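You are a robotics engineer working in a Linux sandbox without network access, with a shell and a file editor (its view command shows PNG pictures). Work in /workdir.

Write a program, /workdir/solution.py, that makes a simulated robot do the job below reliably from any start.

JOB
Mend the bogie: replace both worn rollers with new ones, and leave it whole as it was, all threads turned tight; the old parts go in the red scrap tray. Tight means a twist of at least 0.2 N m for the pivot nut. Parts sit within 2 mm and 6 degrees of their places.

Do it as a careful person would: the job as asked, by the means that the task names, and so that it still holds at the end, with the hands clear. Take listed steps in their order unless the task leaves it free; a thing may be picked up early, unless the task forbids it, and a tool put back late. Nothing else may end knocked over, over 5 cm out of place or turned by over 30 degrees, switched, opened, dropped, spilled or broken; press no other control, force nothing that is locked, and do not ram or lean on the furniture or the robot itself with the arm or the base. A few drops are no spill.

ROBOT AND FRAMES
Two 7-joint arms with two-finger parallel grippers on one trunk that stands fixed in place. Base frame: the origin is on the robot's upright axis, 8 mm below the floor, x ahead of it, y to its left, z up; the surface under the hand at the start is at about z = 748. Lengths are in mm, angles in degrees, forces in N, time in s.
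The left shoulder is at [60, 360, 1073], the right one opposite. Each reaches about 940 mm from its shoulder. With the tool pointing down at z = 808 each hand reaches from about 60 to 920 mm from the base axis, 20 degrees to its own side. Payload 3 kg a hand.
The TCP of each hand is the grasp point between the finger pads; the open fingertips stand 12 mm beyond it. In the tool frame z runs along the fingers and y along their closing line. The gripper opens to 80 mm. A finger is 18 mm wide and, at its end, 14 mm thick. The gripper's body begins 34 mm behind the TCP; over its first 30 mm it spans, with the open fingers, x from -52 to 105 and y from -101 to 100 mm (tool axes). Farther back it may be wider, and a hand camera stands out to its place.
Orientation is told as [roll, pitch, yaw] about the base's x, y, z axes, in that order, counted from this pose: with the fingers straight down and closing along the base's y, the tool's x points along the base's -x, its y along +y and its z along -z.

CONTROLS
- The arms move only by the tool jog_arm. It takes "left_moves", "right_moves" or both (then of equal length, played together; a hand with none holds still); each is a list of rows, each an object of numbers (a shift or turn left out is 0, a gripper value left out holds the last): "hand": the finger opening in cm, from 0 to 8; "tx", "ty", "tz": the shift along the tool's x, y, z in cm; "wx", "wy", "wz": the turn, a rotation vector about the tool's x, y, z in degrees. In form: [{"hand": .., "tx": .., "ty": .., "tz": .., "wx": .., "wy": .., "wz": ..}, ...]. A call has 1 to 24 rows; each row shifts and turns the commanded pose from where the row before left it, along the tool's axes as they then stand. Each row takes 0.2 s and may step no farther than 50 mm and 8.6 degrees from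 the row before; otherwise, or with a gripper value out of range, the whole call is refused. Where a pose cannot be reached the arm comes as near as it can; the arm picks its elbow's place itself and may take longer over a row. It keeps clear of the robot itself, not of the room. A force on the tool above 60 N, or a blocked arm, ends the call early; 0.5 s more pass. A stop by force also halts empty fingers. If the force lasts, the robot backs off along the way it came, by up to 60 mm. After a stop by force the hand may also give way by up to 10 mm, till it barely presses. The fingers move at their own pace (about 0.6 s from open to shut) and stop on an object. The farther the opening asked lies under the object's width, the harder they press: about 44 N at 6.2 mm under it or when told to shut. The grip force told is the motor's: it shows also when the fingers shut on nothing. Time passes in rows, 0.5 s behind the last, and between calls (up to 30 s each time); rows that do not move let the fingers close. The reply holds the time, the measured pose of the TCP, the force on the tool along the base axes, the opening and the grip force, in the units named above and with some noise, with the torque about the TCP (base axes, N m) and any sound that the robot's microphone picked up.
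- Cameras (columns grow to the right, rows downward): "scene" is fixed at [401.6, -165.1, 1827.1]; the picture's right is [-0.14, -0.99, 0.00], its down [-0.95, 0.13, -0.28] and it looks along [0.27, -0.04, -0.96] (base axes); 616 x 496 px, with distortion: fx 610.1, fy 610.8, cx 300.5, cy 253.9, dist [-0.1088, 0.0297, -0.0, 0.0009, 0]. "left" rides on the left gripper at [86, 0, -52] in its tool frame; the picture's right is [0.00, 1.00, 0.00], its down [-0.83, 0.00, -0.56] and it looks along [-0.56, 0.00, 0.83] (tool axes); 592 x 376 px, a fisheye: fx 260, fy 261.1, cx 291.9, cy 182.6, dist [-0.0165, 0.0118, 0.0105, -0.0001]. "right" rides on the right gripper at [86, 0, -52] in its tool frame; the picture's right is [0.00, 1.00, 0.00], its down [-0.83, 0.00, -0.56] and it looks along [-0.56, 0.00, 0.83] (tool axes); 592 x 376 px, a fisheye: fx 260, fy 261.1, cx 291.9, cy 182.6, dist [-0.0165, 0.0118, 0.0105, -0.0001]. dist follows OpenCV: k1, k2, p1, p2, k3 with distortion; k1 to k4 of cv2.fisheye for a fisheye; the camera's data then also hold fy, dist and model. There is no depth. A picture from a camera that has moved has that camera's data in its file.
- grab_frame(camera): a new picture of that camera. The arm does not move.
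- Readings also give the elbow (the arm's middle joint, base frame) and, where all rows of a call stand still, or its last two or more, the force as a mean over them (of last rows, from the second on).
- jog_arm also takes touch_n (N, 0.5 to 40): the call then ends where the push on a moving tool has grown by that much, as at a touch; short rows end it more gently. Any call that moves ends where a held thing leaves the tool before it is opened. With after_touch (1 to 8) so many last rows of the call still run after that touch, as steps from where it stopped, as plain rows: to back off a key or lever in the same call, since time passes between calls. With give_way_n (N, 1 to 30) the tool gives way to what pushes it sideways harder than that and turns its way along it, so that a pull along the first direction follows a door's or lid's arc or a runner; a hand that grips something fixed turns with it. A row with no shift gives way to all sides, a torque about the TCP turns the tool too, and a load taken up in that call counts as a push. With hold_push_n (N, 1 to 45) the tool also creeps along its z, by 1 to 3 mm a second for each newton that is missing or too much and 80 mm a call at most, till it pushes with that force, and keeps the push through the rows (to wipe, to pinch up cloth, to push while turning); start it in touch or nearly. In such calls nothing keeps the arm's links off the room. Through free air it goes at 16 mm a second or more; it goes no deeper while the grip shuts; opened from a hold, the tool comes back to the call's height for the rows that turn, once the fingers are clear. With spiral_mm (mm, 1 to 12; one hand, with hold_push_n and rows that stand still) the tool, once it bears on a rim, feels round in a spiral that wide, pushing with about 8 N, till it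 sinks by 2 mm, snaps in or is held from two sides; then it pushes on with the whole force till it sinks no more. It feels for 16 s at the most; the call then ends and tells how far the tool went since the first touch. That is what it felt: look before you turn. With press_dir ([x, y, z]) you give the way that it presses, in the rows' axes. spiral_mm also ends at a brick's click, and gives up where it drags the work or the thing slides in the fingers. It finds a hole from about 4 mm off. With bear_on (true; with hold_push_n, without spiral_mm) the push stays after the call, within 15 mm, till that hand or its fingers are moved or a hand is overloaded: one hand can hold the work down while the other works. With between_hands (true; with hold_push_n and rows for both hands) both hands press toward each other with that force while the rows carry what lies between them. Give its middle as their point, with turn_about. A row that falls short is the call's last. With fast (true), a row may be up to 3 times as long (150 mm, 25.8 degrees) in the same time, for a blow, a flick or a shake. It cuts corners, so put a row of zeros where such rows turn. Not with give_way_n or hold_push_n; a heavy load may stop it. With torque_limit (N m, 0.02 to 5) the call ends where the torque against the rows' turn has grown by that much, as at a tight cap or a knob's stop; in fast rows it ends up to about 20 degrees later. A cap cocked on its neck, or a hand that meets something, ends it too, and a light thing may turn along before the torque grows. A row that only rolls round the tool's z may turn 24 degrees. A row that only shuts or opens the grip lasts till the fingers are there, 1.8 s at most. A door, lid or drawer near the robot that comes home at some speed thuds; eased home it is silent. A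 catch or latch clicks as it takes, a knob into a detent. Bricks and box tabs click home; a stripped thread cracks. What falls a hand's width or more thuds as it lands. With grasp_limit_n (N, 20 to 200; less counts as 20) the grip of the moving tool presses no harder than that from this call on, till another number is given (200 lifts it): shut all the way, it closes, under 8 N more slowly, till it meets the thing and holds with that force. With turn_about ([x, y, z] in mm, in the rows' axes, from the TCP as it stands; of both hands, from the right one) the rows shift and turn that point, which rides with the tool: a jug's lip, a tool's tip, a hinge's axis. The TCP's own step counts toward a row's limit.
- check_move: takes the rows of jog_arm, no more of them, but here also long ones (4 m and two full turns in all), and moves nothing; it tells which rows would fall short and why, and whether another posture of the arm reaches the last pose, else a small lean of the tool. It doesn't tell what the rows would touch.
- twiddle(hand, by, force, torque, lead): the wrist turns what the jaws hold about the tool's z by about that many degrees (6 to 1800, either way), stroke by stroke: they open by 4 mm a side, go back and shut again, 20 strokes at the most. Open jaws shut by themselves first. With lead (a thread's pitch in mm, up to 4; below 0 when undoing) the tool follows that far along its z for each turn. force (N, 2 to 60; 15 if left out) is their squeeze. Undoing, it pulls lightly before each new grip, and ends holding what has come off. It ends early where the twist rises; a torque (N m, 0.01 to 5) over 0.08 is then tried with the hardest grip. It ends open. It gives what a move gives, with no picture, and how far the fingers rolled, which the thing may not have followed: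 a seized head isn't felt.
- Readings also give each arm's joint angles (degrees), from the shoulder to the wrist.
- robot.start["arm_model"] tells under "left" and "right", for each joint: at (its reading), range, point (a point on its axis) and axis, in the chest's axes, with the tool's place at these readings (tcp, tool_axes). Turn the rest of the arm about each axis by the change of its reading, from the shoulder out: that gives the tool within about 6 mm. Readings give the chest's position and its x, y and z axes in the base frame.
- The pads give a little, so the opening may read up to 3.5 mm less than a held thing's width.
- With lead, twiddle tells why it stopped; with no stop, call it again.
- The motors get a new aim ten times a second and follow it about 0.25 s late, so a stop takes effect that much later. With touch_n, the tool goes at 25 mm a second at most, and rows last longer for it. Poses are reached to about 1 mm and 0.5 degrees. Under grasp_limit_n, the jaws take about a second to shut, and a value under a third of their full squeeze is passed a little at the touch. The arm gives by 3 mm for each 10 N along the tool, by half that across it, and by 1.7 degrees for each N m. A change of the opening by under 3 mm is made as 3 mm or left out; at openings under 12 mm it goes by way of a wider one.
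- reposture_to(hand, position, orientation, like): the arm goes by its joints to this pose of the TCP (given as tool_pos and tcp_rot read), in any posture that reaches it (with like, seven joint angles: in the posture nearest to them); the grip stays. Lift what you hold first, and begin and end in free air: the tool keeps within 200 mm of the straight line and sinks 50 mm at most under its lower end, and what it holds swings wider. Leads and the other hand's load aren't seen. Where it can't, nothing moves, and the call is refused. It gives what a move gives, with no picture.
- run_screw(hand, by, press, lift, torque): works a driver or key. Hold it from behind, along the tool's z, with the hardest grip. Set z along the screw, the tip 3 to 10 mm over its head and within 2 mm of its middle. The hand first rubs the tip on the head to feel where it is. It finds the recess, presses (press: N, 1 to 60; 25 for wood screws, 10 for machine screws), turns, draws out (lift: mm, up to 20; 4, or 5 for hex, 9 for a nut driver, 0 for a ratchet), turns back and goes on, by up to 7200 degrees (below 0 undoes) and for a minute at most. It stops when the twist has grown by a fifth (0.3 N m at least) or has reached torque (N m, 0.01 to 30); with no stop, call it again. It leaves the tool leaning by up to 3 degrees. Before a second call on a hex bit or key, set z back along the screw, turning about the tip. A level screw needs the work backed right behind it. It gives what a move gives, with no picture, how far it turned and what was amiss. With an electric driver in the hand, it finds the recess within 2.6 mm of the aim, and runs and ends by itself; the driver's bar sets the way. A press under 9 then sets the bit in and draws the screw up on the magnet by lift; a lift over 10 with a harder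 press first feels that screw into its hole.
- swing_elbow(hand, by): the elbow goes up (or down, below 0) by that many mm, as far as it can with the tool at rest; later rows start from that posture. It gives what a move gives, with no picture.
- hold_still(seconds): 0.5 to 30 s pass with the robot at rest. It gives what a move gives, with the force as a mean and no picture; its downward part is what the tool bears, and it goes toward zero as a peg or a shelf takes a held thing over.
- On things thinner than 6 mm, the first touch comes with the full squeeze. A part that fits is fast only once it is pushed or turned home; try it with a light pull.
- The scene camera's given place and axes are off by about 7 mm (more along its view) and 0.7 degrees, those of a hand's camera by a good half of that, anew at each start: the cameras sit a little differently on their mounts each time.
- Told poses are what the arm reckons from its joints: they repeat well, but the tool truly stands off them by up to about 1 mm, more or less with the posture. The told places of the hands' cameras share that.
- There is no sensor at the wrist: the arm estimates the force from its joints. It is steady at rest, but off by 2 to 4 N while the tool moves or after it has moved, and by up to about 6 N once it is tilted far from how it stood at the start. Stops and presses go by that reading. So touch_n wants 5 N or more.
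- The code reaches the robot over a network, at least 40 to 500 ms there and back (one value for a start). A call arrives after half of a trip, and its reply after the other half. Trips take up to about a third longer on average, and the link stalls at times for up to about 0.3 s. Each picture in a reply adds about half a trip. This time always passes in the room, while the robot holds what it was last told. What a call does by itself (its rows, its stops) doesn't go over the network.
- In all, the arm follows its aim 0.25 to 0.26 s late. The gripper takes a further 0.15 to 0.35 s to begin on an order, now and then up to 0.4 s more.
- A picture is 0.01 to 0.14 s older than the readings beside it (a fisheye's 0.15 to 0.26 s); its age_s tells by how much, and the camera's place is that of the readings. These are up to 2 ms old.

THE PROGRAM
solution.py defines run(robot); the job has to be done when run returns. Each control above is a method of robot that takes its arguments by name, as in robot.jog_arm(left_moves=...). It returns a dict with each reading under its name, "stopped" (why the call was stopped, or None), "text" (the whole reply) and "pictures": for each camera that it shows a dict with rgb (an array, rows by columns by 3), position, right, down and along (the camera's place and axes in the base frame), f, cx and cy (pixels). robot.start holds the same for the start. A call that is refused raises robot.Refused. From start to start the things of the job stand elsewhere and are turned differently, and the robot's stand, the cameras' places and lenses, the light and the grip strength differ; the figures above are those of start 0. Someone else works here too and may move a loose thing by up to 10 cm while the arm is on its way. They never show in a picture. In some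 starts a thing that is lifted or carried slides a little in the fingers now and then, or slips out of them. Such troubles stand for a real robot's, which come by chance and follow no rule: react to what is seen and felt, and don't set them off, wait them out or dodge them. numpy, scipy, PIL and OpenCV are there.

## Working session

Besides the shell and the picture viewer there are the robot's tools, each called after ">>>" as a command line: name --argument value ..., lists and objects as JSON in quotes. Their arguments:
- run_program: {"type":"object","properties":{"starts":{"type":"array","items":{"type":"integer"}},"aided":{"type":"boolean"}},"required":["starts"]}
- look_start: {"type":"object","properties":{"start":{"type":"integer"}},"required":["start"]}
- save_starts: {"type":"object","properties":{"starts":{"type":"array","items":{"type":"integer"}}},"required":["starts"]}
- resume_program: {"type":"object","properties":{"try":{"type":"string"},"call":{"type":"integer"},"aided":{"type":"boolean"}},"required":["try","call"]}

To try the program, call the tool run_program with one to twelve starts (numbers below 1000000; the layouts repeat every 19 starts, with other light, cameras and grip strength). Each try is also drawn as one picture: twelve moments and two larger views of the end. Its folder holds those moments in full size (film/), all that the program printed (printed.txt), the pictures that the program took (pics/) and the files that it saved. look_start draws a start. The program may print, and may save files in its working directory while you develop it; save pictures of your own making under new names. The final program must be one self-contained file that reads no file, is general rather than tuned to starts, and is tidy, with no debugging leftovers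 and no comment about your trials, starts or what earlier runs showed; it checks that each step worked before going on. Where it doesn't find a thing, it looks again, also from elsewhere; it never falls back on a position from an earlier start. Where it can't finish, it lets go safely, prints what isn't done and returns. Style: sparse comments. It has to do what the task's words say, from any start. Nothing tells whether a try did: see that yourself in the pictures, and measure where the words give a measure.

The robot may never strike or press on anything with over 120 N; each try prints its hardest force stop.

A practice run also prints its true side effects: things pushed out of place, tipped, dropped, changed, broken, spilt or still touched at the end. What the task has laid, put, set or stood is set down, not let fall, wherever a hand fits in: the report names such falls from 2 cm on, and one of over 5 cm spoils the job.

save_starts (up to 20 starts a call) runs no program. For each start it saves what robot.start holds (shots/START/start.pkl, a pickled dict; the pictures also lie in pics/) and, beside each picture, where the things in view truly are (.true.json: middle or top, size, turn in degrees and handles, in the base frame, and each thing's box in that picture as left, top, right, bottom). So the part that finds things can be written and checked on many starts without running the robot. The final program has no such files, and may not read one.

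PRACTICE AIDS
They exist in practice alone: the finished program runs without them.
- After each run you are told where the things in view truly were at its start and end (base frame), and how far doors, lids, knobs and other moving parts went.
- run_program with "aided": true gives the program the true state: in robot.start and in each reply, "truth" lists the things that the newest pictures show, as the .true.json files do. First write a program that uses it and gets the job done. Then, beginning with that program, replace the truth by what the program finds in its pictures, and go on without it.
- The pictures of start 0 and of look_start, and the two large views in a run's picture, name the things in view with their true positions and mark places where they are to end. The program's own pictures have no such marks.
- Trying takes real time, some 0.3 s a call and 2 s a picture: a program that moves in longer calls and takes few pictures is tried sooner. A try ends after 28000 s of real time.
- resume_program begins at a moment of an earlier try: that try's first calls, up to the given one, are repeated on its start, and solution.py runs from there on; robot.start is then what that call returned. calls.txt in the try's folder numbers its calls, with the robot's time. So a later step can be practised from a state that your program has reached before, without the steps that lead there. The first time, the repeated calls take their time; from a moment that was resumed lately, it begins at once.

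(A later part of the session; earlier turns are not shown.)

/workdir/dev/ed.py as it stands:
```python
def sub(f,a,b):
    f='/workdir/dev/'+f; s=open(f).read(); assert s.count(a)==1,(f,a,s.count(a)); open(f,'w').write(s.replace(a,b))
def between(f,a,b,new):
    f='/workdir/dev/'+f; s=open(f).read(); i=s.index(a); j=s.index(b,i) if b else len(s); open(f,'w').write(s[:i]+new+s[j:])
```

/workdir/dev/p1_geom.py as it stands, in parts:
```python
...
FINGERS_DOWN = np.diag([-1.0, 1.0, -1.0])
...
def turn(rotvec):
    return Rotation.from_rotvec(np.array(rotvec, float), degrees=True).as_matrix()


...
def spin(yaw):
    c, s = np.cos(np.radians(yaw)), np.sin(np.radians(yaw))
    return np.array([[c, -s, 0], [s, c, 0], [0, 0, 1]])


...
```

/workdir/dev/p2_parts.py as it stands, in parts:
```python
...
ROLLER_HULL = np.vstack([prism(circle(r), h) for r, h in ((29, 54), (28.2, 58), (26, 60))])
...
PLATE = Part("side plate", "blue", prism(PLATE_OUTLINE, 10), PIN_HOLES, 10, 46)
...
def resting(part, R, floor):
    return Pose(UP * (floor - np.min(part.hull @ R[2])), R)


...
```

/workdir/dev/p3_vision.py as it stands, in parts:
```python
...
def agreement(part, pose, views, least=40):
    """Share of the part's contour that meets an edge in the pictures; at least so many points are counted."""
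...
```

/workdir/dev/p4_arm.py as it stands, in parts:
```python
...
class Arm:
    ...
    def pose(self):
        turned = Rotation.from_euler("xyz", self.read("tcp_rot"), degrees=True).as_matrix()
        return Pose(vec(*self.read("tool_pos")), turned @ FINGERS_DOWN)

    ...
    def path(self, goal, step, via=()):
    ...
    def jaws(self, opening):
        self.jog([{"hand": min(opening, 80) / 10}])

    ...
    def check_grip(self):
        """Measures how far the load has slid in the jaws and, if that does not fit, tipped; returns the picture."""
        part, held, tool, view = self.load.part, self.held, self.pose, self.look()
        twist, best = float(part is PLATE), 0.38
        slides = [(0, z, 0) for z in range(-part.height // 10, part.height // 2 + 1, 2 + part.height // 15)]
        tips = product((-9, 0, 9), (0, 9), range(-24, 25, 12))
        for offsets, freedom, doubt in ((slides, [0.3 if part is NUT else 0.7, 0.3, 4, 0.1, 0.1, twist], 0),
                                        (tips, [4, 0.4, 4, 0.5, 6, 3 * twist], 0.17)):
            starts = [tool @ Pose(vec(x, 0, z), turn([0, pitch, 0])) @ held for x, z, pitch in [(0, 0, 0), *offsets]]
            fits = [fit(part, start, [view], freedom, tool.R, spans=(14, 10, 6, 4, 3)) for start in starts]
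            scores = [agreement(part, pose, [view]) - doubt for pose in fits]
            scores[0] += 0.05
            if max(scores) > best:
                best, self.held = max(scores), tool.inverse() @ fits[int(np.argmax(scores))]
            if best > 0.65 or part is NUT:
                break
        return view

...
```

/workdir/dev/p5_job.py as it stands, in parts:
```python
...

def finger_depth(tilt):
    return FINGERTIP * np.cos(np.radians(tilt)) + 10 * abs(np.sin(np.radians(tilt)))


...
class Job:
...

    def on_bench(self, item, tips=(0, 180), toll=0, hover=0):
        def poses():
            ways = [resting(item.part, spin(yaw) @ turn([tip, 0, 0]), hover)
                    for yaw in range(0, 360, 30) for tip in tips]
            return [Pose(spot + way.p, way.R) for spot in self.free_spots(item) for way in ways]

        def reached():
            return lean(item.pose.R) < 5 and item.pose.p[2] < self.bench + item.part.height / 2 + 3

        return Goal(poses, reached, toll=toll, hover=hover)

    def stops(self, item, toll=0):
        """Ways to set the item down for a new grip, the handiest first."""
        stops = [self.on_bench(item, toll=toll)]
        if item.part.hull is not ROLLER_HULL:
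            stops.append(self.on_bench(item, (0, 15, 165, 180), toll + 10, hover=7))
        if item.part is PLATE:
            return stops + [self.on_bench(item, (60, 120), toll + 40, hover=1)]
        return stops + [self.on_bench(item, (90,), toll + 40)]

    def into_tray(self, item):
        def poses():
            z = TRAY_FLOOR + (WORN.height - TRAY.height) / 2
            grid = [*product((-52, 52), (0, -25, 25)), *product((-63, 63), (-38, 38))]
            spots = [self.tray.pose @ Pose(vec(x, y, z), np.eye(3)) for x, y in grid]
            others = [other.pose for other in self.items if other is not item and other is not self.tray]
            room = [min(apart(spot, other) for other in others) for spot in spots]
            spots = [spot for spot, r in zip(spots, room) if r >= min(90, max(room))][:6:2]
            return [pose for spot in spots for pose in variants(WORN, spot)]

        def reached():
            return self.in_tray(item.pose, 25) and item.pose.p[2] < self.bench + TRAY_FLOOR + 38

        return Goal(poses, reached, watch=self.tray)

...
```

```bash
cd /workdir && cat dev/grip515.py dev/plateeval.py dev/plateset.py dev/lib.py dev/build.sh dev/ed.py; cat dev/p2_parts.py
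```

```text
import sys; sys.path.insert(0,'dev')
from lib import *
from PIL import Image
r='runs/054_start515'; ps=pics(r); M=pickle.load(open(r+'/state.pkl','rb'))['mounts']
v0=mkview([p for p in ps if p[0]=='right'][0],M)
p=ps[45]; v=mkview(p,M); t=tool(p[3],'right'); cam=t.inverse()@Pose(v.told,v.axes)
class A(Arm):
    def __init__(s): pass
    pose=None; opening=45.2
    def look(s):
        return View(s.pic,M['right'],[s.pose.place(lattice(*b,step=200)) for b in HAND_BAR+finger_boxes(45.2)],v0.cast)

def load(n):
    pic=json.load(open(f'runs/053_start515/pics/{n:03d}_right.json')); pic['rgb']=np.array(Image.open(f'runs/053_start515/pics/{n:03d}_right.png').convert('RGB')); return pic
v0=View(load(7),M['right']); print(v0.cast,M['castright'])
M0=M['right'].copy()
import sys; sys.path.insert(0,'dev')
from lib import *
D=pickle.load(open('dev/plates.pkl','rb'))
FACE=PLATE._replace(hull=PLATE_OUTLINE+UP*5)
def best(parts,held,t,view,offsets,freedom):
    o=[]
    for part in parts:
        for k,(x,z,pitch) in enumerate([(0,0,0),*offsets]):
            p=fit(part,t@Pose(vec(x,0,z),turn([0,pitch,0]))@held,[view],freedom,t.R,spans=(14,10,6,4,3))
            o.append((agreement(part,p,[view])+0.05*(k==0),p,part is not parts[0]))
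    return max(o,key=lambda a:a[0])
slides=[(0,z,0) for z in range(-1,6,2)]; tips=list(product((-9,0,9),(0,9),range(-24,25,12)))
R=[]
for r,k,p,M,held in D:
    held=Pose(*held); v=mkview(p,M); t=tool(p[3],p[0]); tr=[x for x in (p[2] or []) if x['name']=='side plate']
    if lean((t@held).R)>2 and lean((t@held).R)<30: held=Pose(vec(held.p[0],0,8.7),t.R.T@spin(bearing((t@held).R[:,0])))
    a=best([PLATE],held,t,v,slides,[.7,.3,4,.1,.1,1]); b=best([PLATE,FACE],held,t,v,slides,[.7,.3,4,.1,.1,1]); c=best([PLATE],held,t,v,tips,[4,.4,4,.5,6,3])
    e=lambda q:(q[1].p-tr[0]['centre']) if tr else np.full(3,np.nan)
    R.append([a[0],b[0],c[0],c[0]-a[0],c[0]-b[0],*e(a),*e(b)])
    if c[0]-a[0]>0.13 or a[0]<0.5: print(r,k,'%.2f %.2f%s %.2f'%(a[0],b[0],'F'*b[2],c[0]),e(a).round(1),e(b).round(1),e(c).round(1),'l%.0f'%lean(c[1].R),tr and tr[0]['tilt'])
print(np.nanpercentile(R,[0,5,50,95,100],axis=0))
import sys; sys.path.insert(0,'dev')
from lib import *
import re,os
out=[]
for f in sorted(glob.glob('runs/0[2-5]*/trace.txt')):
    r=f[:-10]
    if not os.path.exists(r+'/log.pkl') or os.path.getsize(r+'/log.pkl')>2e8 or r<'runs/025': continue
    lines=open(f).read().split('\n'); ps=None; part=None
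    for i,l in enumerate(lines):
        if l.startswith('>> pick'): part=l[8:].strip()
        m=re.search(r'check_grip held \[(.*?)\] \[(.*?)\] .* l([0-9.]+) ag([0-9.]+)',l)
        if not m or part!='side plate': continue
        if float(m[4])>0.66 and float(m[3])<2: continue
        if ps is None:
            ps=pics(r); M=pickle.load(open(r+'/state.pkl','rb'))['mounts']
            for h in('left','right'): mkview([p for p in ps if p[0]==h][0],M)
        k=int(re.search(r'pic#(\d+)',lines[i-1])[1]); p=ps[k]
        out.append((r[5:],k,(p[0],p[1],p[2],{a:b for a,b in p[3].items() if a!='pictures'}),M,Pose(vec(*m[1].split()),turn([float(x) for x in m[2].split()]))))
pickle.dump([(a,b,c,d,tuple(e)) for a,b,c,d,e in out],open('dev/plates.pkl','wb')); print(len(out))
import glob
for f in sorted(glob.glob('/workdir/dev/p[0-9]_*.py'))+['/workdir/dev/util.py']: exec(compile(open(f).read(),f,'exec'))
cd /workdir; cat dev/p[0-9]_*.py > solution.py; [ "$1" = final ] || cat dev/trace.py >> solution.py; python3 -m py_compile solution.py && wc -l solution.py
def sub(f,a,b):
    f='/workdir/dev/'+f; s=open(f).read(); assert s.count(a)==1,(f,a,s.count(a)); open(f,'w').write(s.replace(a,b))
def between(f,a,b,new):
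    f='/workdir/dev/'+f; s=open(f).read(); i=s.index(a); j=s.index(b,i) if b else len(s); open(f,'w').write(s[:i]+new+s[j:])
# Sizes in mm; heights are counted from the bench.
BENCH = 748.0
PIN_OFFSET = 48.0
ROLLER_SEAT = 38.0
PLATE_TOP = 109.0
STUD_TOP = 127.5
THREAD_LENGTH = 12.5
TRAY_HALF = vec(100, 75)
TRAY_FLOOR = 4.0
FINGERTIP = 12.3

# A part's z is along its hole. Rims are the edges on its end faces; width is what the jaws close on.
Part = namedtuple("Part", "name tone hull rims height width")
ROLLER_HULL = np.vstack([prism(circle(r), h) for r, h in ((29, 54), (28.2, 58), (26, 60))])
PLATE_OUTLINE = np.vstack([circle(17, -PIN_OFFSET), circle(17, PIN_OFFSET), [[0, 23, 0], [0, -23, 0]]])
TRAY_OUTLINE = np.array([[x, y, 0] for x in (-1, 1) for y in (-1, 1)]) * vec(*TRAY_HALF, 0)
HEXAGON = circle(14.2, count=6)
PIN_HOLES = [circle(9.7, -PIN_OFFSET), circle(9.7, PIN_OFFSET)]
PLATE = Part("side plate", "blue", prism(PLATE_OUTLINE, 10), PIN_HOLES, 10, 46)
NEW = Part("new roller", "orange", ROLLER_HULL, [circle(21)], 60, 58)
WORN = Part("worn roller", "brown", ROLLER_HULL, [], 60, 58)
NUT = Part("pivot nut", "steel", prism(HEXAGON, 15), [0.98 * HEXAGON, circle(8.5)], 15, 25)
TRAY = Part("scrap tray", "red", prism(TRAY_OUTLINE, 36), [], 36, 150)

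ON_SIDE = turn([90, 0, 0])
UPSIDE_DOWN = turn([180, 0, 0])


def size_of(part):
    return np.hypot(*part.hull[:, :2].T).max()


def righted(part, pose):
    """The same pose to the eye, with z upward and, for a tipped part, with y upward as well."""
    R = pose.R if pose.R[2, 2] >= 0 else pose.R @ UPSIDE_DOWN
    if lean(R) < 45:
        return Pose(pose.p, R)
    if part is PLATE:
        return Pose(pose.p, R if R[2, 1] >= 0 else R @ spin(180))
    return Pose(pose.p, spin(bearing(R[:, 2]) + 90) @ turn([lean(R), 0, 0]))


def resting(part, R, floor):
    return Pose(UP * (floor - np.min(part.hull @ R[2])), R)


def rests(part, floor):
    """The ways in which a part may lie on a level surface, at the base frame's axis."""
    yaws = {PLATE.name: range(0, 180, 10), TRAY.name: range(0, 180, 10), NUT.name: range(0, 60, 15)}
    ways = [spin(yaw) for yaw in yaws.get(part.name, [0])]
    if part.name not in (PLATE.name, TRAY.name):
        ways += [spin(yaw) @ ON_SIDE for yaw in range(0, 180, 15)]
    return [resting(part, R, floor) for R in ways]


def leans(part, floor):
    """The ways in which a fallen part may lean against something."""
    tips = [(30, 0, 0), (60, 0, 0)] + [(90, 0, 0), (0, 25, 0), (0, 50, 0)] * (part is PLATE)
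    return [resting(part, spin(yaw) @ turn(tip), floor) for tip in tips for yaw in range(0, 360, 24)]


def sliding(part, pose, shift, rise=0.0):
    """Freedom of a fit for a part on a level surface; an upright roller shows no turn."""
    return [shift, shift, rise, 0, 0, 0 if part.hull is ROLLER_HULL and lean(pose.R) < 45 else 10]


def finger_boxes(opening):
    inner = opening / 2
    boxes = [((-10, 10), (inner, inner + 15), (-7, FINGERTIP)), ((-10, 10), (inner + 7, inner + 22), (-20, -7)),
             ((-11, 11), (inner + 8, inner + 28), (-34, -20))]
    return [(x, (side * y[0], side * y[1]), z) for x, y, z in boxes for side in (-1, 1)]


def solid(pose, top, radius, half=(0, 0), offset=(0, 0)):
    """An upright block with round corners, as a row of numbers."""
    yaw = bearing(pose.R[:, 0])
    x, y, _ = pose.p + spin(yaw) @ vec(*offset, 0)
    return [x, y, np.cos(np.radians(yaw)), np.sin(np.radians(yaw)), *half, radius, top]


def gaps(points, solids):
    """Level distance of each point from each solid."""
    x, y, c, s, half_x, half_y, radius, _ = np.array(solids).T
    dx, dy = points[:, :1] - x, points[:, 1:2] - y
    return np.hypot(np.maximum(np.abs(c * dx + s * dy) - half_x, 0),
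                    np.maximum(np.abs(c * dy - s * dx) - half_y, 0)) - radius


def inside(points, solids, margin=0):
    solids = np.array(solids)
    return np.concatenate([np.any((gaps(batch, solids) < margin) & (batch[:, 2:] < solids[:, -1] - 1), 1)
                           for batch in np.array_split(points, 1 + len(points) // 2000)])


def solids_of(part, pose):
    top = pose.place(part.hull)[:, 2].max()
    if part is TRAY:
        walls = [solid(pose, top, 2, TRAY_HALF * axis, (TRAY_HALF - 2) * axis[::-1] * side)
                 for axis in np.eye(2) for side in (-1, 1)]
        return walls + [solid(pose, top - part.height + TRAY_FLOOR, 0, TRAY_HALF)]
    if part is PLATE:
        radius = 5 + 16 * np.hypot(*pose.R[:2, 1])
        return [solid(pose, top, radius, (max(0, 65 * np.hypot(*pose.R[:2, 0]) - radius), 0))]
    if lean(pose.R) < 30:
        return [solid(pose, top, size_of(part))]
    return [solid(Pose(pose.p, spin(bearing(pose.R[:, 2]))), top, 0, (part.height / 2, size_of(part)))]


def frame_solids(bogie):
    """The fixed parts of the bogie, whose pose lies on the bench under the stud."""
    z = bogie.p[2]
    pins = [solid(bogie, z + PLATE_TOP, 9, offset=(side * PIN_OFFSET, 0)) for side in (-1, 1)]
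    bolts = [solid(bogie, z + 13, 8, offset=corner) for corner in product((-63, 63), (-44, 44))]
    stud = [solid(bogie, z + STUD_TOP, 9), solid(bogie, z + PLATE_TOP - PLATE.height, 11)]
    beam, block = solid(bogie, z + ROLLER_SEAT - 1, 20, (PIN_OFFSET - 2, 0)), solid(bogie, z + 26, 0, (35, 40))
    return [*pins, *bolts, *stud, beam, block, solid(bogie, z + 7, 0, (75, 57))]
```

```bash
cd /workdir && cat dev/p3_vision.py; cat dev/p1_geom.py; cat dev/trace.py
```

```text
def ramp(x, low, high):
    return np.clip((x - low) / (high - low), 0, 1)


def chroma(colours):
    return np.log((colours[:, [0, 2]] + 0.5) / (colours[:, [1]] + 0.5))


def blurred(image, sigma):
    return cv2.GaussianBlur(image, (0, 0), sigma)


def doubled(x, y):
    """The vector with its angle doubled and its length squared, so that opposite directions count alike."""
    return np.stack([x * x - y * y, 2 * x * y], -1)


def grain_of(rgb):
    """The doubled normal of the edge at each pixel; its length nears 1 on any plain edge, faint or strong."""
    logs = np.log(blurred(rgb, 0.7) + 10)
    light = logs.mean(2, keepdims=True)
    dy, dx = np.gradient(np.dstack([light, logs - light]), axis=(0, 1))
    return blurred(doubled(dx, dy).sum(2) / ((dx * dx + dy * dy).sum(2, keepdims=True) + 0.001), 0.6)


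def sample(image, uv, how=cv2.INTER_LINEAR):
    flat = uv.reshape(-1, uv.shape[-2], 2).astype(np.float32)
    values = cv2.remap(image, flat, None, how, borderMode=cv2.BORDER_REPLICATE)
    return values.reshape(uv.shape[:-1] + image.shape[2:])


class View:
    """A picture with its camera.

    mount is the camera's measured offset from its told place, and cast its tint, if known. screens are convex bodies
    close to it that block the view; solids stand on the bench and hide what is behind them.
    """

    def __init__(self, picture, mount, screens=(), cast=None):
        self.lens, self.mount, self.screens = picture, mount, screens
        self.told = np.array(picture["position"], float)
        self.axes = Rotation.from_matrix(np.column_stack([picture[k] for k in ("right", "down", "along")])).as_matrix()
        self.fisheye = picture.get("model") == "fisheye"
        self.tones, self.solids = {}, []
        self.open = self.open_pixels()
        self.cast = self.bench_cast() if cast is None else cast
        self.rgb = self.balanced()

    def open_pixels(self):
        v, u = np.indices(self.lens["rgb"].shape[:2])
        mask = ((u > 2) & (u < u.max() - 2) & (v > 2) & (v < v.max() - 2)).astype(np.uint8)
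        if self.fisheye:
            mask[np.hypot(u - self.lens["cx"], v - self.lens["cy"]) > 0.48 * u.max()] = 0
        for points in self.screens:
            outline = cv2.convexHull(np.rint(self.project(points)).astype(np.int32))
            cv2.fillConvexPoly(mask, outline, 0)
            cv2.polylines(mask, [outline], True, 0, 8)
        return mask

    def bench_cast(self):
        uv = self.project(lattice((540, 880), (-400, 400), (BENCH, BENCH), step=10))
        return np.median(chroma(sample(cv2.blur(self.lens["rgb"], (5, 5)), uv[self.shows(uv)])), 0)

    def balanced(self):
        """The colours, scaled so that the grey bench reads 100."""
        x = cv2.blur(self.lens["rgb"], (5, 5))[::4, ::4].reshape(-1, 3)
        exposed = (x.min(1) > 15) & (x.max(1) < 245)
        grey, cast = x, self.cast
        for radius in (0.2, 0.12, 0.08):
            near = x[exposed & (np.linalg.norm(chroma(x) - cast, axis=1) < radius)]
            if len(near) > 50:
                grey, cast = near, np.median(chroma(near), 0)
        white = np.exp([cast[0], 0, cast[1]]) * max(np.median(grey[:, 1]), 1)
        return (self.lens["rgb"] * (100 / white)).astype(np.float32)

    def tone(self, name):
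        """How much each pixel looks like the named colour, from 0 to 1."""
        if name not in self.tones:
            r, g, b = cv2.split(blurred(self.rgb, 0.7))
            warmth = (r - b) / (r + b + 10)
            hue = (g - b) / np.maximum(r - b, 1)
            light = np.log(r + g + b + 30)

            def corners():
                grain = self.tone("grain")
                return blurred(np.linalg.norm(grain, axis=2), 3) - np.linalg.norm(blurred(grain, 3), axis=2)

            def plain():
                smooth = cv2.medianBlur(light, 5)
                even = cv2.morphologyEx(smooth, cv2.MORPH_GRADIENT, np.ones((5, 5))) < 0.2
                tint = cv2.blur(np.dstack([warmth, (2 * g - r - b) / (2 * g + r + b + 20)]), (5, 5))
                return even & (np.abs(tint).max(2) < 0.08) & (np.abs(smooth - np.log(330)) < 0.7)

            makers = {
                "bench": plain,
                "blue": lambda: ramp(-warmth, 0, 0.35) * ramp((b - g) / (b + g + 10), -0.08, -0.01),
                "orange": lambda: ramp(warmth, 0.1, 0.65) * ramp(hue, 0.08, 0.24) * ramp(-hue, -0.7, -0.52),
                "brown": lambda: ramp(warmth, 0.05, 0.25) * ramp(hue, 0.12, 0.26) * ramp(-r, -110, -80),
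                "red": lambda: ramp(warmth, 0.08, 0.35) * ramp(-hue, -0.4, -0.25),
                "steel": corners,
                "grain": lambda: grain_of(self.rgb),
                "shade": lambda: np.dstack([2.5 * light, 2.5 * warmth]),
            }
            self.tones[name] = makers[name]().astype(np.float32)
        return self.tones[name]

    def frame(self, mount=None):
        mount = self.mount if mount is None else mount
        return Pose(self.told + self.axes @ mount[:3], self.axes @ turn(mount[3:]))

    def project(self, points, mount=None):
        eye, axes = self.frame(mount)
        c = (points - eye) @ axes
        k = self.lens["dist"]
        r = np.hypot(c[..., 0], c[..., 1]) + 1e-9
        if self.fisheye:
            a = np.minimum(np.arctan2(r, c[..., 2]), 1.6)
            bent = a * np.polyval([k[3], k[2], k[1], k[0], 1], a * a)
        else:
            a = np.minimum(r / np.maximum(c[..., 2], 1e-6), 1.2)
            bent = a * np.polyval([k[4], k[1], k[0], 1], a * a)
        return np.stack([self.lens["cx"] + self.lens["f"] * bent * c[..., 0] / r,
                         self.lens["cy"] + self.lens["fy"] * bent * c[..., 1] / r], -1)

    def shows(self, uv):
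        return sample(self.open, uv, cv2.INTER_NEAREST) > 0

    def unhidden(self, points):
        flat = points.reshape(-1, 3)
        clear = np.ones(len(flat), bool)
        if self.solids:
            rays = self.told - flat
            steps = flat + np.arange(6, 200, 9)[:, None, None] * rays / np.linalg.norm(rays, axis=1, keepdims=True)
            low = steps[..., 2] < max(s[-1] for s in self.solids)
            clear[np.nonzero(low)[1][inside(steps[low], self.solids, 2.5)]] = False
        return clear.reshape(points.shape[:-1])


def spaced(loop, gauge, count):
    """Points spread along a closed line, evenly as measured on gauge, and the points just after them."""
    loop, gauge = np.vstack([loop, loop[:1]]), np.vstack([gauge, gauge[:1]])
    return [along(loop, gauge, (np.arange(count) + shift) / count) for shift in (0.5, 0.6)]


def contour(part, pose, view, count=100):
    """Points of the part's visible edges (part frame) and their normals in the picture, out of the material."""
    eye = pose.inverse().place(view.frame().p)
    rays = part.hull - eye
    ahead = -eye / norm(eye)
    flat = (rays @ np.linalg.svd(ahead[None])[2][1:].T) / np.maximum(rays @ ahead, 1)[:, None]
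    order = cv2.convexHull((flat * 1000).astype(np.float32), returnPoints=False)[:, 0]
    loops = [(*spaced(part.hull[order], flat[order], count), 1)]
    if abs(eye[2]) > part.height / 2 + 0.25 * norm(eye):
        for rim in part.rims:
            rim = rim + UP * np.sign(eye[2]) * part.height / 2
            loops.append((*spaced(rim, rim, int(count * norm(np.ptp(rim, axis=0)) / (3 * part.width)) + 12), -1))
    if part is NUT:
        facing = (HEXAGON + np.roll(HEXAGON, 1, 0)) @ eye / part.width > part.width / 2 + 0.15 * norm(eye)
        for corner in HEXAGON[facing & np.roll(facing, -1)]:
            crease = corner + np.outer(np.linspace(-0.4, 0.4, count // 7), UP * part.height)
            loops.append((crease, crease + UP, 1))
    points, normals = [], []
    for here, onward, sign in loops:
        a, b = view.project(pose.place(here)), view.project(pose.place(onward))
        n = (b - a)[:, ::-1] * [1, -1]
        n /= np.linalg.norm(n, axis=1, keepdims=True) + 1e-12
        points.append(here)
        normals.append(n * sign * np.copysign(1, np.sum(n * (a - a.mean(0)))))
    return np.vstack(points), np.vstack(normals)


def find_edges(part, pose, view, span):
    """Seeks the part's edge within span px of each contour point; also counts the points that are in sight."""
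    points, normals = contour(part, pose, view)
    uv = view.project(pose.place(points))
    offsets = np.arange(-span - 3, span + 3.01, 0.5)
    line = uv[:, None] + offsets[:, None] * normals[:, None]
    side = normals[:, None, ::-1] * [1, -1]
    shiny = part.tone == "steel"
    image = view.tone("shade" if shiny else part.tone)
    profile = np.mean([sample(image, line + k * side) for k in (-1.2, 0, 1.2)], 0)
    s = np.arange(-3, 3.01, 0.5)
    kernel = -s * np.exp(-s * s / 3.5)
    step = cv2.filter2D(profile, -1, kernel[None] / kernel[:6].sum())[:, 6:-6]
    if shiny:
        step = np.linalg.norm(step, axis=2)
        step = step / (0.6 + step)
    offsets = offsets[6:-6]
    best = np.argmax(step * (1 - 0.4 * (offsets / span) ** 2), 1).clip(1, len(offsets) - 2)
    before, peak, after = (step[np.arange(len(best)), best + k] for k in (-1, 0, 1))
    shift = offsets[best] + 0.5 * np.clip((before - after) / np.minimum(2 * (before - 2 * peak + after), -1e-6), -1, 1)
    shown = view.shows(uv) & view.unhidden(pose.place(points))
    found = shown & (peak > 0.2) & (np.abs(shift) < span - 0.4)
    return points[found], normals[found], (uv + shift[:, None] * normals)[found], shown.sum()


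def agreement(part, pose, views, least=40):
    """Share of the part's contour that meets an edge in the pictures; at least so many points are counted."""
    hits = total = 0
    for view in views:
        within = 1 + min(part.width, 56) / 80 * view.lens["f"] / norm(view.told - pose.p)
        points, normals, edges, count = find_edges(part, pose, view, within + 2)
        hits += np.sum(np.abs(np.sum((view.project(pose.place(points)) - edges) * normals, 1)) < within)
        total += count
    return hits / max(total, least)


def fit(part, pose, views, freedom, axes=np.eye(3), spans=(8, 5, 3, 3), calibrate=False):
    """Fits the part's contour to the pictures. freedom: likely shifts (mm) and turns (degrees) about axes.

    With calibrate, the mount of the one camera that took them is measured as well.
    """
    spread = np.concatenate([np.maximum(freedom, 1e-3), vec(2.5, 2.5, 6, 0.35, 0.35, 0.35)])[:12 if calibrate else 6]
    x = np.concatenate([np.zeros(6), views[0].mount])[:len(spread)]

    def placed(x):
        return Pose(pose.p + axes @ x[:3], turn(axes @ x[3:6]) @ pose.R)

    def misses(x, edges):
        guess, mount = placed(x), x[6:] if calibrate else None
        return np.concatenate([np.sum((view.project(guess.place(points), mount) - seen) * normals, 1)
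                               for view, (points, normals, seen, _) in zip(views, edges)])

    for span in spans:
        edges = [find_edges(part, placed(x), view, span) for view in views]
        r = misses(x, edges)
        J = np.column_stack([(misses(x + d, edges) - r) / 0.01 for d in 0.01 * np.eye(len(x))])
        change = np.zeros(len(x))
        for scale in (span / 2, span / 4, span / 6, span / 6):
            weight = 0.5 / (1 + ((r + J @ change) / scale) ** 2)
            change = -np.linalg.solve((J.T * weight) @ J + np.diag(spread ** -2.0),
                                      (J.T * weight) @ r + x / spread ** 2)
        x = x + change
        if calibrate:
            views[0].mount[:] = x[6:]
            for view in views:
                view.open = view.open_pixels()
    return placed(x)


def contrast(part, pose, views, shifts=np.zeros((1, 3))):
    """How much more of the part's colour lies just inside its outline than just outside, for each shift.

    The nut mirrors its surroundings, so for it this tells how well the edges in the pictures follow its own.
    """
    total = count = 0
    for view in views:
        points, normals = contour(part if part is NUT else part._replace(rims=()), pose, view, 48)
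        uv = view.project(pose.place(points) + shifts[:, None])
        if part is NUT:
            step = np.sum(sample(view.tone("grain"), uv) * doubled(*normals.T), -1)
        else:
            reach = normals * max(2, min(part.width / 9, 6) * view.lens["f"] / norm(view.told - pose.p))
            step = sample(view.tone(part.tone), uv - reach) - sample(view.tone(part.tone), uv + reach)
        shown = view.shows(uv) & view.unhidden(pose.place(points))
        total, count = total + np.sum(step * shown, 1), count + shown.sum(1)
    return total / np.maximum(count, 45 * len(views) if part is NUT else 30)


def sits_at(part, seat, views):
    yaws, least = (range(0, 60, 12), 0.45) if part is NUT else ([0], 0.28)
    fits = [fit(part, Pose(seat.p, seat.R @ spin(yaw)), views, sliding(part, seat, 1, 3)) for yaw in yaws]
    return any(contrast(part, pose, views)[0] > least and agreement(part, pose, views) > 0.5
               and norm(pose.p - seat.p) < 3.5 for pose in fits)


def refind(part, pose, view):
    """The part's pose, if the picture shows it close to the given one."""
    if part is not NUT:
        pose = fit(part, pose, [view], sliding(part, pose, 6), spans=(12, 8, 5, 3, 3))
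        return pose if agreement(part, pose, [view]) > 0.4 else None
    shifts = lattice((-6, 6), (-6, 6), (0, 0), step=0.6)
    pose = Pose(pose.p + shifts[contrast(part, pose, [view], shifts).argmax()], pose.R)
    pose = fit(part, pose, [view], sliding(part, pose, 6), spans=(3, 3, 3))
    return pose if contrast(part, pose, [view])[0] > 0.33 else None


def blobs(part, views, area, z):
    """Places at the height z where the pictures show much of the part's colour, the plainest first."""
    xs, ys = (np.arange(centre - half, centre + half, part.width / 8) for centre, half in zip(*area))
    points = np.stack([*np.meshgrid(xs, ys, indexing="ij"), np.full((len(xs), len(ys)), z)], -1)
    total = count = 0
    for view in views:
        uv = view.project(points)
        shown = view.shows(uv) & view.unhidden(points)
        total, count = total + sample(view.tone(part.tone), uv) * shown, count + shown
    mean = (total / np.maximum(count, 1)).astype(np.float32)
    heat = blurred(mean, 3) - 0.8 * blurred(mean, 9)
    peaks = (heat == cv2.dilate(heat, np.ones((7, 7)))) & (heat > 0.05)
    return points[peaks][np.argsort(-heat[peaks])]


Match = namedtuple("Match", "merit agreement contrast pose")


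def search(part, views, ways, area, possible=np.any, loose_z=0.0):
    """Matches of the part lying in one of the given ways, the best first; three views also show it lying askew."""
    reach, count, spans = (10, 10, (3, 3, 3)) if part is NUT else (size_of(part) / 2, 6, (8, 8, 5, 3, 3))
    shifts = lattice((-reach, reach), (-reach, reach), (0, 0), step=size_of(part) / 12)
    if part is NUT:
        shifts = np.vstack([shifts, shifts + UP * (TRAY_FLOOR + 1)])
    seeds = blobs(part, views, area, np.median([way.p[2] for way in ways]))
    found = []
    for seed in [seed for seed in seeds if possible(seed)][:count]:
        guesses = [Pose(vec(seed[0], seed[1], way.p[2]), way.R) for way in ways]
        scores = np.array([contrast(part, guess, views, shifts) for guess in guesses])
        options = []
        for k in [k for k in np.argsort(-scores.max(1))[:3] if scores[k].max() > 0.15]:
            pose = Pose(guesses[k].p + shifts[scores[k].argmax()], guesses[k].R)
            askew = sliding(part, pose, 10, 10) if part is NUT else [10] * 6
            for freedom, weight in [(sliding(part, pose, 10, loose_z), 1)] + [(askew, 0.8)] * (len(views) > 2):
                pose = fit(part, pose, views, freedom, spans=spans)
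                agreed, score = agreement(part, pose, views, 30 + 35 * len(views)), contrast(part, pose, views)[0]
                options.append(Match(weight * agreed * score, agreed, score, pose))
        found += sorted(options, key=lambda match: -match.merit)[:1]
    return sorted(found, key=lambda match: -match.merit)


class BenchMap:
    """Tells how far a point is from the bench's edge and from things that are not part of the job."""
    STEP = 5.0
    CORNER = vec(250, -800)

    def __init__(self, views, z, solids, middle):
        xs, ys = (self.CORNER[k] + self.STEP * np.arange(n) for k, n in enumerate((200, 320)))
        points = np.stack([*np.meshgrid(xs, ys, indexing="ij"), np.full((len(xs), len(ys)), z)], -1)
        bare = gaps(points.reshape(-1, 3), solids).min(1).reshape(points.shape[:2]) < 30
        for view in views:
            uv = view.project(points)
            seen = view.shows(uv) & (sample(view.tone("bench"), uv) > 0.5)
            patches = ndimage.label(ndimage.binary_opening(seen, np.ones((5, 5))))[0]
            bare |= np.isin(patches, patches[(patches > 0) & (points[..., 0] < middle[0])])
        patches = ndimage.label(ndimage.binary_opening(bare, np.ones((5, 5))))[0]
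        bench = patches == patches[self.cell(middle)]
        holes = ndimage.label(~bench)[0]
        bench |= (np.bincount(holes.ravel()) * self.STEP ** 2 < 2500)[holes]
        self.distance = self.STEP * (ndimage.distance_transform_edt(bench) - ndimage.distance_transform_edt(~bench))
        self.surface = self.STEP * ndimage.distance_transform_edt(self.distance > -130) > 130

    def cell(self, points):
        index = np.clip(np.rint((points[..., :2] - self.CORNER) / self.STEP).astype(int), 0, [199, 319])
        return index[..., 0], index[..., 1]

    def room(self, points):
        return self.distance[self.cell(points)]

    def holds(self, point):
        return self.surface[self.cell(point)]


"""Mends the bogie: nut and side plate off, worn rollers into the tray, new rollers on, plate and nut back."""
from collections import namedtuple
from contextlib import suppress
from itertools import product, takewhile

import cv2
import numpy as np
from scipy import ndimage
from scipy.spatial.transform import Rotation

UP = np.array([0.0, 0.0, 1.0])
FINGERS_DOWN = np.diag([-1.0, 1.0, -1.0])


class Trouble(Exception):
    """A step did not work out as planned."""


class Pose(namedtuple("Pose", "p R")):
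    def __matmul__(self, other):
        return Pose(self.p + self.R @ other.p, self.R @ other.R)

    def inverse(self):
        return Pose(-self.R.T @ self.p, self.R.T)

    def place(self, points):
        return points @ self.R.T + self.p

    def raised(self, dz):
        return Pose(self.p + UP * dz, self.R)

    def at_height(self, z):
        return self.raised(z - self.p[2])


def vec(*values):
    return np.array(values, float)


def norm(v):
    return float(np.linalg.norm(v))


def apart(a, b):
    """Level distance between two poses."""
    return norm((a.p - b.p)[:2])


def wrap(angle, period=360):
    return (angle + period / 2) % period - period / 2


def turn(rotvec):
    return Rotation.from_rotvec(np.array(rotvec, float), degrees=True).as_matrix()


def rotvec(R):
    return Rotation.from_matrix(R).as_rotvec(degrees=True)


def spin(yaw):
    c, s = np.cos(np.radians(yaw)), np.sin(np.radians(yaw))
    return np.array([[c, -s, 0], [s, c, 0], [0, 0, 1]])


def bearing(v):
    return float(np.degrees(np.arctan2(v[1], v[0])))


def lean(R):
    """Angle between the z axis and the upright, whichever end is up."""
    return float(np.degrees(np.arccos(min(1.0, abs(R[2, 2])))))


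def aim(yaw, tilt=0):
    """Tool axes with a level closing line; the fingers lean by tilt toward the heading yaw."""
    return spin(yaw) @ turn([0, -tilt, 0]) @ FINGERS_DOWN


def yaw_of(R):
    return bearing(R[:, 1]) - 90


def circle(radius, x=0.0, count=48):
    a = np.arange(count) * 2 * np.pi / count
    return np.column_stack([x + radius * np.cos(a), radius * np.sin(a), np.zeros(count)])


def prism(outline, height):
    return np.vstack([outline + UP * height / 2, outline - UP * height / 2])


def along(line, gauge, shares):
    """Points of a line at these shares of its length, as measured on the line gauge."""
    length = np.append(0, np.cumsum(np.linalg.norm(np.diff(gauge, axis=0), axis=1)))
    return np.column_stack([np.interp(shares * length[-1], length, column) for column in line.T])


def lattice(*spans, step):
    """Points that fill a box, corners included."""
    return np.array(list(product(*(np.linspace(a, b, 1 + int(np.ceil(abs(b - a) / step))) for a, b in spans))))




# ---- development tracing (not part of the final program)
import pickle as _pk, traceback as _tb, time as _time
_LOG=[]; _TXT=open('trace.txt','w'); _S={'n':0,'truth':{},'t':0,'views':0}
def _say(*a):
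    print(*a,file=_TXT); _TXT.flush()
def _f(v,d=1): return '['+' '.join('%.*f'%(d,x) for x in v)+']'
def _P(p): return '%s y%.1f l%.1f'%(_f(p.p),bearing(p.R[:,0]),lean(p.R))
class _Proxy:
    def __init__(s,r): s.r=r; s.start=r.start; s.Refused=r.Refused
    def __getattr__(s,name):
        def f(**k):
            try: o=getattr(s.r,name)(**k)
            except s.Refused as e: _say('REFUSED',name,e); print('REFUSED',name,str(e)[:300]); raise
            _S['n']+=1
            _LOG.append((name,k,{a:b for a,b in o.items() if a not in('scene','left','right')}))
            if name=='grab_frame':
                _S['views']+=1; tr=o.get('truth') or []
                _S['truth']=tr
                _say('%d   pic#%d %s'%(_S['n'],_S['views']-1,k['camera']),'; '.join('%s %s y%.0f t%.0f'%(t['name'],_f(t['centre'],0),t['yaw'],t['tilt']) for t in tr if 'centre' in t and _S.get((t['name'],tuple(t['centre'])))is None))
                for t in tr:
                    if 'centre' in t: _S[(t['name'],tuple(t['centre']))]=1
            elif 'left_tool_pos' in o:
                h=k.get('hand') or ('left' if 'left_moves' in k else 'right'); _S['t']=o['t']
                _say('%d   %s t%.0f %s %s %s w%.1f F%s q%s %s %s'%(_S['n'],name,o['t'],h[0],_f(o[h+'_tool_pos']),_f(o[h+'_tcp_rot']),o[h+'_gripper_width'],_f(o[h+'_force'],0),_f(o[h+'_joint angles'],0),
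                     {a:b for a,b in k.items() if not a.endswith('moves') and a not in('hand','press_dir')} or '',('STOP '+o['stopped'].replace('stopped in row','r').replace(' (right hand)','').replace(' (left hand)','').replace('the force on the tool changed by as much as was asked','touch').split('; the commanded')[0][:150] if o['stopped'] else '')+(' SOUND %s'%[(a,b) for a,b in o.items() if 'sound' in a or 'hear' in a or 'micro' in a] if any('sound' in a or 'hear' in a or 'micro' in a for a in o) else '')+(' rolled %s'%o['fingers rolled'] if 'fingers rolled' in o else '')))
            return o
        return f
def _err(part,pose):
    nm={'scrap tray':'red steel tray'}.get(part.name,part.name); c=[t for t in _S['truth'] if t['name']==nm and 'centre' in t]
    if not c: return ''
    t=min(c,key=lambda t:norm(pose.p-t['centre']))
    return 'ERR %s dy%.1f tilt%.0f'%(_f(pose.p-t['centre']),wrap(bearing(pose.R[:,0])-t['yaw'],60 if part is NUT else 180) if part.name in('pivot nut','side plate','scrap tray') else 0,t['tilt'])
def _wrap(cls,name,after=None):
    g=getattr(cls,name)
    def f(self,*a,**k):
        if after is None: _say('>>',name,' '.join(x.part.name for x in a if isinstance(x,Item)))
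        try: r=g(self,*a,**k)
        except Trouble as e:
            if not getattr(e,'told',0): e.told=1; _say('!! TROUBLE in',name,':',e); _S['tr']=_S.get('tr',0)+1; 'slipped out' not in str(e)[:32] and _S['tr']<12 and print('t%.0f TROUBLE'%_S['t'],name,str(e)[:110])
            raise
        if after: _say('--',name,after(self,r,*a,**k))
        return r
    setattr(cls,name,f)
_ag=agreement
_LAST={}
_look=Arm.look
def _l(self):
    v=_look(self); _LAST['v']=v; return v
Arm.look=_l
for _n in ('drag','survey','transfer','pick','put','find','comb_bench','unscrew','tighten','recover','withdraw'): _wrap(Job,_n)
def _q(part,pose,views): return '%s ag%.2f co%.2f %s'%(_P(pose),_ag(part,pose,views),contrast(part,pose,views)[0],_err(part,pose))
_wrap(Job,'follow',lambda s,r,i,v:'%s %s %s'%(i.part.name,r,_q(i.part,i.pose,[v])))
_wrap(Job,'recognise',lambda s,r,i,v,*a:'%s %s seated=%s %s'%(i.part.name,r,i.seated,_q(i.part,i.pose,v)))
_sa=sits_at
def sits_at(p,seat,v):
    r=_sa(p,seat,v); _say('-- sits_at %s %s %s'%(p.name,r,_q(p,fit(p,seat,v,[1,1,3,0,0,3]),v))); return r
_wrap(Arm,'check_grip',lambda a,r:'held %s %s | %s'%(_f(a.held.p),_f(rotvec(a.held.R)),_q(a.load.part,a.pose@a.held,[r])))
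_wrap(Job,'see_nut',lambda s,r:'gap %.1f %s'%(r,_q(NUT,s.nut.pose,[_LAST['v']])))
_wrap(Job,'nut_holds',lambda s,r:str(r))
_wrap(Job,'measure_bogie',lambda s,r,p:'%s mounts %s %s'%(r and _q(PLATE,s.bogie.raised(104),r[:5]),_f(s.arms[0].mount,2),_f(s.arms[1].mount,2))+(' helper ag %.2f'%_ag(PLATE,s.bogie.raised(104),r[5:]) if r else ''))
_wrap(Job,'best_grip',lambda s,r,i,p:r and '%s %s yaw %.0f tilt %.0f'%(r[0].hand,_f(r[1].p),yaw_of(r[1].R),lean(r[1].R)))
_wrap(Job,'best_drag',lambda s,r,i:r and '%s %s yaw %.0f tilt %.0f by %s'%(r[0].hand,_f(r[1].p),yaw_of(r[1].R),lean(r[1].R),_f(r[2],0)))
_run=run; _init=Job.__init__
def _i(self,r): _init(self,r); _S['job']=self
Job.__init__=_i
def run(robot):
    try: _run(_Proxy(robot))
    except Exception: _say(_tb.format_exc()); raise
    finally:
        j=_S['job']; _pk.dump(_LOG,open('log.pkl','wb'))
        _pk.dump(dict(mounts={a.hand:a.mount for a in j.arms},bogie=j.bogie and tuple(j.bogie)),open('state.pkl','wb'))
```

```bash
cd /workdir && cat > /tmp/e.py <<'EOF'
import sys; sys.path.insert(0,'dev')
from ed import *
sub('p4_arm.py','''            scores = [agreement(part, pose, [view]) - doubt for pose in fits]
''','''            rises = [max(0, pose.p[2] - starts[0].p[2]) for pose in fits]
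            scores = [agreement(part, pose, [view]) - doubt * (1 + rise / 4) for pose, rise in zip(fits, rises)]
''')
sub('p5_job.py','''    def on_bench(self, item, tips=(0, 180), toll=0, hover=0):
        def poses():
            ways = [resting(item.part, spin(yaw) @ turn([tip, 0, 0]), hover)
                    for yaw in range(0, 360, 30) for tip in tips]
''','''    def on_bench(self, item, attitudes=tipped(0, 180), toll=0, hover=0):
        def poses():
            ways = [resting(item.part, spin(yaw) @ R, hover) for yaw in range(0, 360, 30) for R in attitudes]
''')
between('p5_job.py','    def stops(self','    def into_tray','''    def stops(self, item, toll=0):
        """Ways to set the item down for a new grip, the handiest first; the last is just as it hangs in the jaws."""
        stops = [self.on_bench(item, toll=toll)]
        if item.part.hull is not ROLLER_HULL:
            stops.append(self.on_bench(item, tipped(0, 15, 165, 180), toll + 10, hover=7))
        if item.part is PLATE:
            stops.append(self.on_bench(item, tipped(60, 120), toll + 40, hover=1))
        else:
            stops.append(self.on_bench(item, tipped(90), toll + 40))
        hanging = [FINGERS_DOWN @ arm.held.R for arm in self.arms if arm.load is item]
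        return stops + [self.on_bench(item, hanging, toll + 80, hover=14)]

''')
sub('p5_job.py','''def finger_depth(tilt):''','''def tipped(*angles):
    return tuple(turn([angle, 0, 0]) for angle in angles)


def finger_depth(tilt):''')
EOF
python3 /tmp/e.py && grep -n "tipped" dev/p*.py; grep -n "check_grip" runs/054_start515/trace.txt; sed -n 1,200p dev/util.py
```

```text
dev/p2_parts.py:34:    """The same pose to the eye, with z upward and, for a tipped part, with y upward as well."""
dev/p4_arm.py:209:        """Measures how far the load has slid in the jaws and, if that does not fit, tipped; returns the picture."""
dev/p5_job.py:28:def tipped(*angles):
dev/p5_job.py:432:    def on_bench(self, item, attitudes=tipped(0, 180), toll=0, hover=0):
dev/p5_job.py:446:            stops.append(self.on_bench(item, tipped(0, 15, 165, 180), toll + 10, hover=7))
dev/p5_job.py:448:            stops.append(self.on_bench(item, tipped(60, 120), toll + 40, hover=1))
dev/p5_job.py:450:            stops.append(self.on_bench(item, tipped(90), toll + 40))
70:-- check_grip held [-0.1 0.0 8.3] [-0.0 -180.0 -0.0] | [775.0 -38.2 878.3] y-131.0 l0.0 ag0.97 co0.72 ERR [0.0 -0.2 0.3] dy0.0 tilt1
73:-- check_grip held [-0.2 -0.0 10.4] [-0.0 -180.0 -0.0] | [635.7 41.5 748.5] y120.3 l0.1 ag0.55 co0.46 ERR [-0.3 0.5 -1.5] dy0.3 tilt0
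93:-- check_grip held [-0.5 0.1 8.8] [-0.2 -180.0 0.0] | [775.3 -38.1 874.4] y84.0 l0.1 ag0.46 co0.57 ERR [0.3 -0.1 0.4] dy0.0 tilt0
96:-- check_grip held [-0.2 -0.2 8.5] [0.3 180.0 -0.0] | [596.2 -78.9 747.1] y90.2 l0.2 ag0.69 co0.62 ERR [0.2 0.1 1.1] dy0.2 tilt0
115:-- check_grip held [2.2 -0.1 16.9] [-43.5 -164.8 3.7] | [770.7 -85.9 894.1] y83.9 l0.0 ag0.68 co0.56 ERR [-0.3 0.1 0.1] dy0.0 tilt0
118:-- check_grip held [1.7 -0.3 17.0] [-43.5 -164.8 3.7] | [764.1 -311.2 825.0] y98.1 l0.1 ag0.78 co0.69 ERR [0.1 -0.2 1.0] dy0.0 tilt0
138:-- check_grip held [2.7 -0.4 18.5] [-21.9 -168.7 2.0] | [781.4 9.0 893.8] y84.0 l0.1 ag0.74 co0.58 ERR [0.4 0.0 0.8] dy0.0 tilt0
142:-- check_grip held [2.8 -0.0 18.3] [-21.9 -168.7 2.1] | [771.9 -207.6 824.2] y69.0 l0.2 ag0.74 co0.70 ERR [0.9 0.4 0.2] dy0.0 tilt0
193:-- check_grip held [4.0 -0.4 16.0] [-44.5 -164.0 3.4] | [791.5 132.7 785.6] y-0.0 l0.1 ag0.86 co0.67 ERR [-0.5 -0.3 1.6] dy0.0 tilt0
197:-- check_grip held [3.3 -0.5 15.0] [-44.5 -164.0 3.4] | [781.0 8.4 894.2] y-35.7 l0.1 ag0.95 co0.67 ERR [-0.0 0.4 2.2] dy0.0 tilt0
228:-- check_grip held [2.8 -0.1 16.7] [65.7 -157.6 -5.4] | [699.4 156.7 785.6] y-0.0 l0.0 ag0.91 co0.67 ERR [0.4 -0.3 1.6] dy0.0 tilt0
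232:-- check_grip held [3.0 -0.0 16.4] [65.7 -157.6 -5.4] | [769.7 -87.1 893.7] y8.9 l0.2 ag0.76 co0.51 ERR [-0.3 -0.1 1.7] dy0.0 tilt0
258:-- check_grip held [0.6 -0.4 8.5] [-0.3 -179.9 -0.2] | [597.0 -79.8 748.2] y89.7 l0.1 ag0.69 co0.61 ERR [1.0 0.2 1.2] dy0.7 tilt0
261:-- check_grip held [0.2 -0.4 8.9] [-0.4 -179.9 -0.2] | [775.2 -36.3 873.8] y84.4 l0.2 ag0.39 co0.59 ERR [0.2 0.7 -0.2] dy0.4 tilt0
284:-- check_grip held [-0.2 -0.0 6.4] [155.6 89.8 -0.1] | [635.6 42.1 751.1] y120.2 l0.0 ag0.76 co0.54 ERR [-0.4 0.1 0.1] dy0.2 tilt0
287:-- check_grip held [-0.3 -0.1 6.0] [155.6 89.8 -0.1] | [775.8 -39.3 878.7] y143.6 l0.3 ag0.77 co0.57 ERR [-0.2 -0.3 0.7] dy0.6 tilt0
import pickle,json,glob,time
def draw(view,items,sc=2,mask=False):
    im=np.ascontiguousarray(view.lens['rgb'][:,:,::-1]).copy()
    im=np.clip(im*(120/np.median(im)),0,255).astype(np.uint8)
    if mask: im[view.open==0]=im[view.open==0]//2+np.array([60,0,60],np.uint8)
    im=cv2.resize(im,None,fx=sc,fy=sc,interpolation=cv2.INTER_CUBIC)
    for part,pose in items:
        P,n=contour(part,pose,view); uv=(view.project(pose.place(P))+0.5)*sc-0.5
        for u in uv: cv2.circle(im,tuple(int(round(x)) for x in u),1 if sc>1 else 0,(0,255,0),-1)
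    return im
def crop(im,view,p,w,h,sc=2):
    u,v=(view.project(p)*sc).astype(int); u=np.clip(u,w//2,im.shape[1]-w//2); v=np.clip(v,h//2,im.shape[0]-h//2)
    return im[v-h//2:v+h//2,u-w//2:u+w//2].copy()
def label(im,t):
    cv2.putText(im,t,(3,14),0,0.5,(0,0,0),3); cv2.putText(im,t,(3,14),0,0.5,(0,255,255),1); return im
def sheet(ims,cols,path='v/a.png'):
    ims=list(ims)
    while len(ims)%cols: ims.append(ims[0]*0)
    cv2.imwrite(path,np.vstack([np.hstack(ims[k:k+cols]) for k in range(0,len(ims),cols)]))
def pics(run):
    L=pickle.load(open(run+'/log.pkl','rb')); out=[]; last=None
    for n,k,o in L:
        if n=='grab_frame': out.append((k['camera'],o['pictures'][k['camera']],o.get('truth'),last))
        elif 'left_tool_pos' in o: last=o
    return out
def truths(ps,name):
    T={}
    for p in ps:
        for t in p[2]:
            if t['name']==name: T[tuple(t.get('centre',t.get('top')))]=t
    return list(T.values())
def tool(last,h): return Pose(np.array(last[h+'_tool_pos']),Rotation.from_euler('xyz',last[h+'_tcp_rot'],degrees=True).as_matrix()@FINGERS_DOWN)
def mkview(p,M):
    if p[0]=='scene': return View(p[1],M[p[0]])
    t=tool(p[3],p[0])
    v=View(p[1],M[p[0]],[t.place(lattice(*box,step=200)) for box in HAND_BAR+finger_boxes(p[3][p[0]+'_gripper_width'])],M.get('cast'+p[0])); M['cast'+p[0]]=v.cast
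    return v
np.set_printoptions(precision=2,suppress=True,linewidth=200)
```

```bash
cd /workdir && grep -c hold_still runs/053_*/calls.txt; sed -n 195,240p runs/053_start515/calls.txt | cut -c1-200; ls runs/053_start515/pics | tail -30
```

```text
runs/053_start512/calls.txt:0
runs/053_start513/calls.txt:0
runs/053_start514/calls.txt:0
runs/053_start515/calls.txt:0
runs/053_start516/calls.txt:0
runs/053_start517/calls.txt:1
runs/053_start518/calls.txt:0
runs/053_start519/calls.txt:1
runs/053_start520/calls.txt:1
runs/053_start521/calls.txt:0
runs/053_start522/calls.txt:0
runs/053_start523/calls.txt:0
195 513.2 s jog_arm
196 514.5 s jog_arm
197 516.2 s jog_arm
198 519.9 s jog_arm
180_right.json
180_right.png
190_right.json
190_right.png
193_right.json
193_right.png
195_right.json
195_right.png
198_right.json
198_right.png
202_right.json
202_right.png
205_right.json
205_right.png
206_right.json
206_right.png
208_right.json
208_right.png
210_right.json
210_right.png
212_right.json
212_right.png
214_right.json
214_right.png
216_right.json
216_right.png
218_right.json
218_right.png
220_right.json
220_right.png
```

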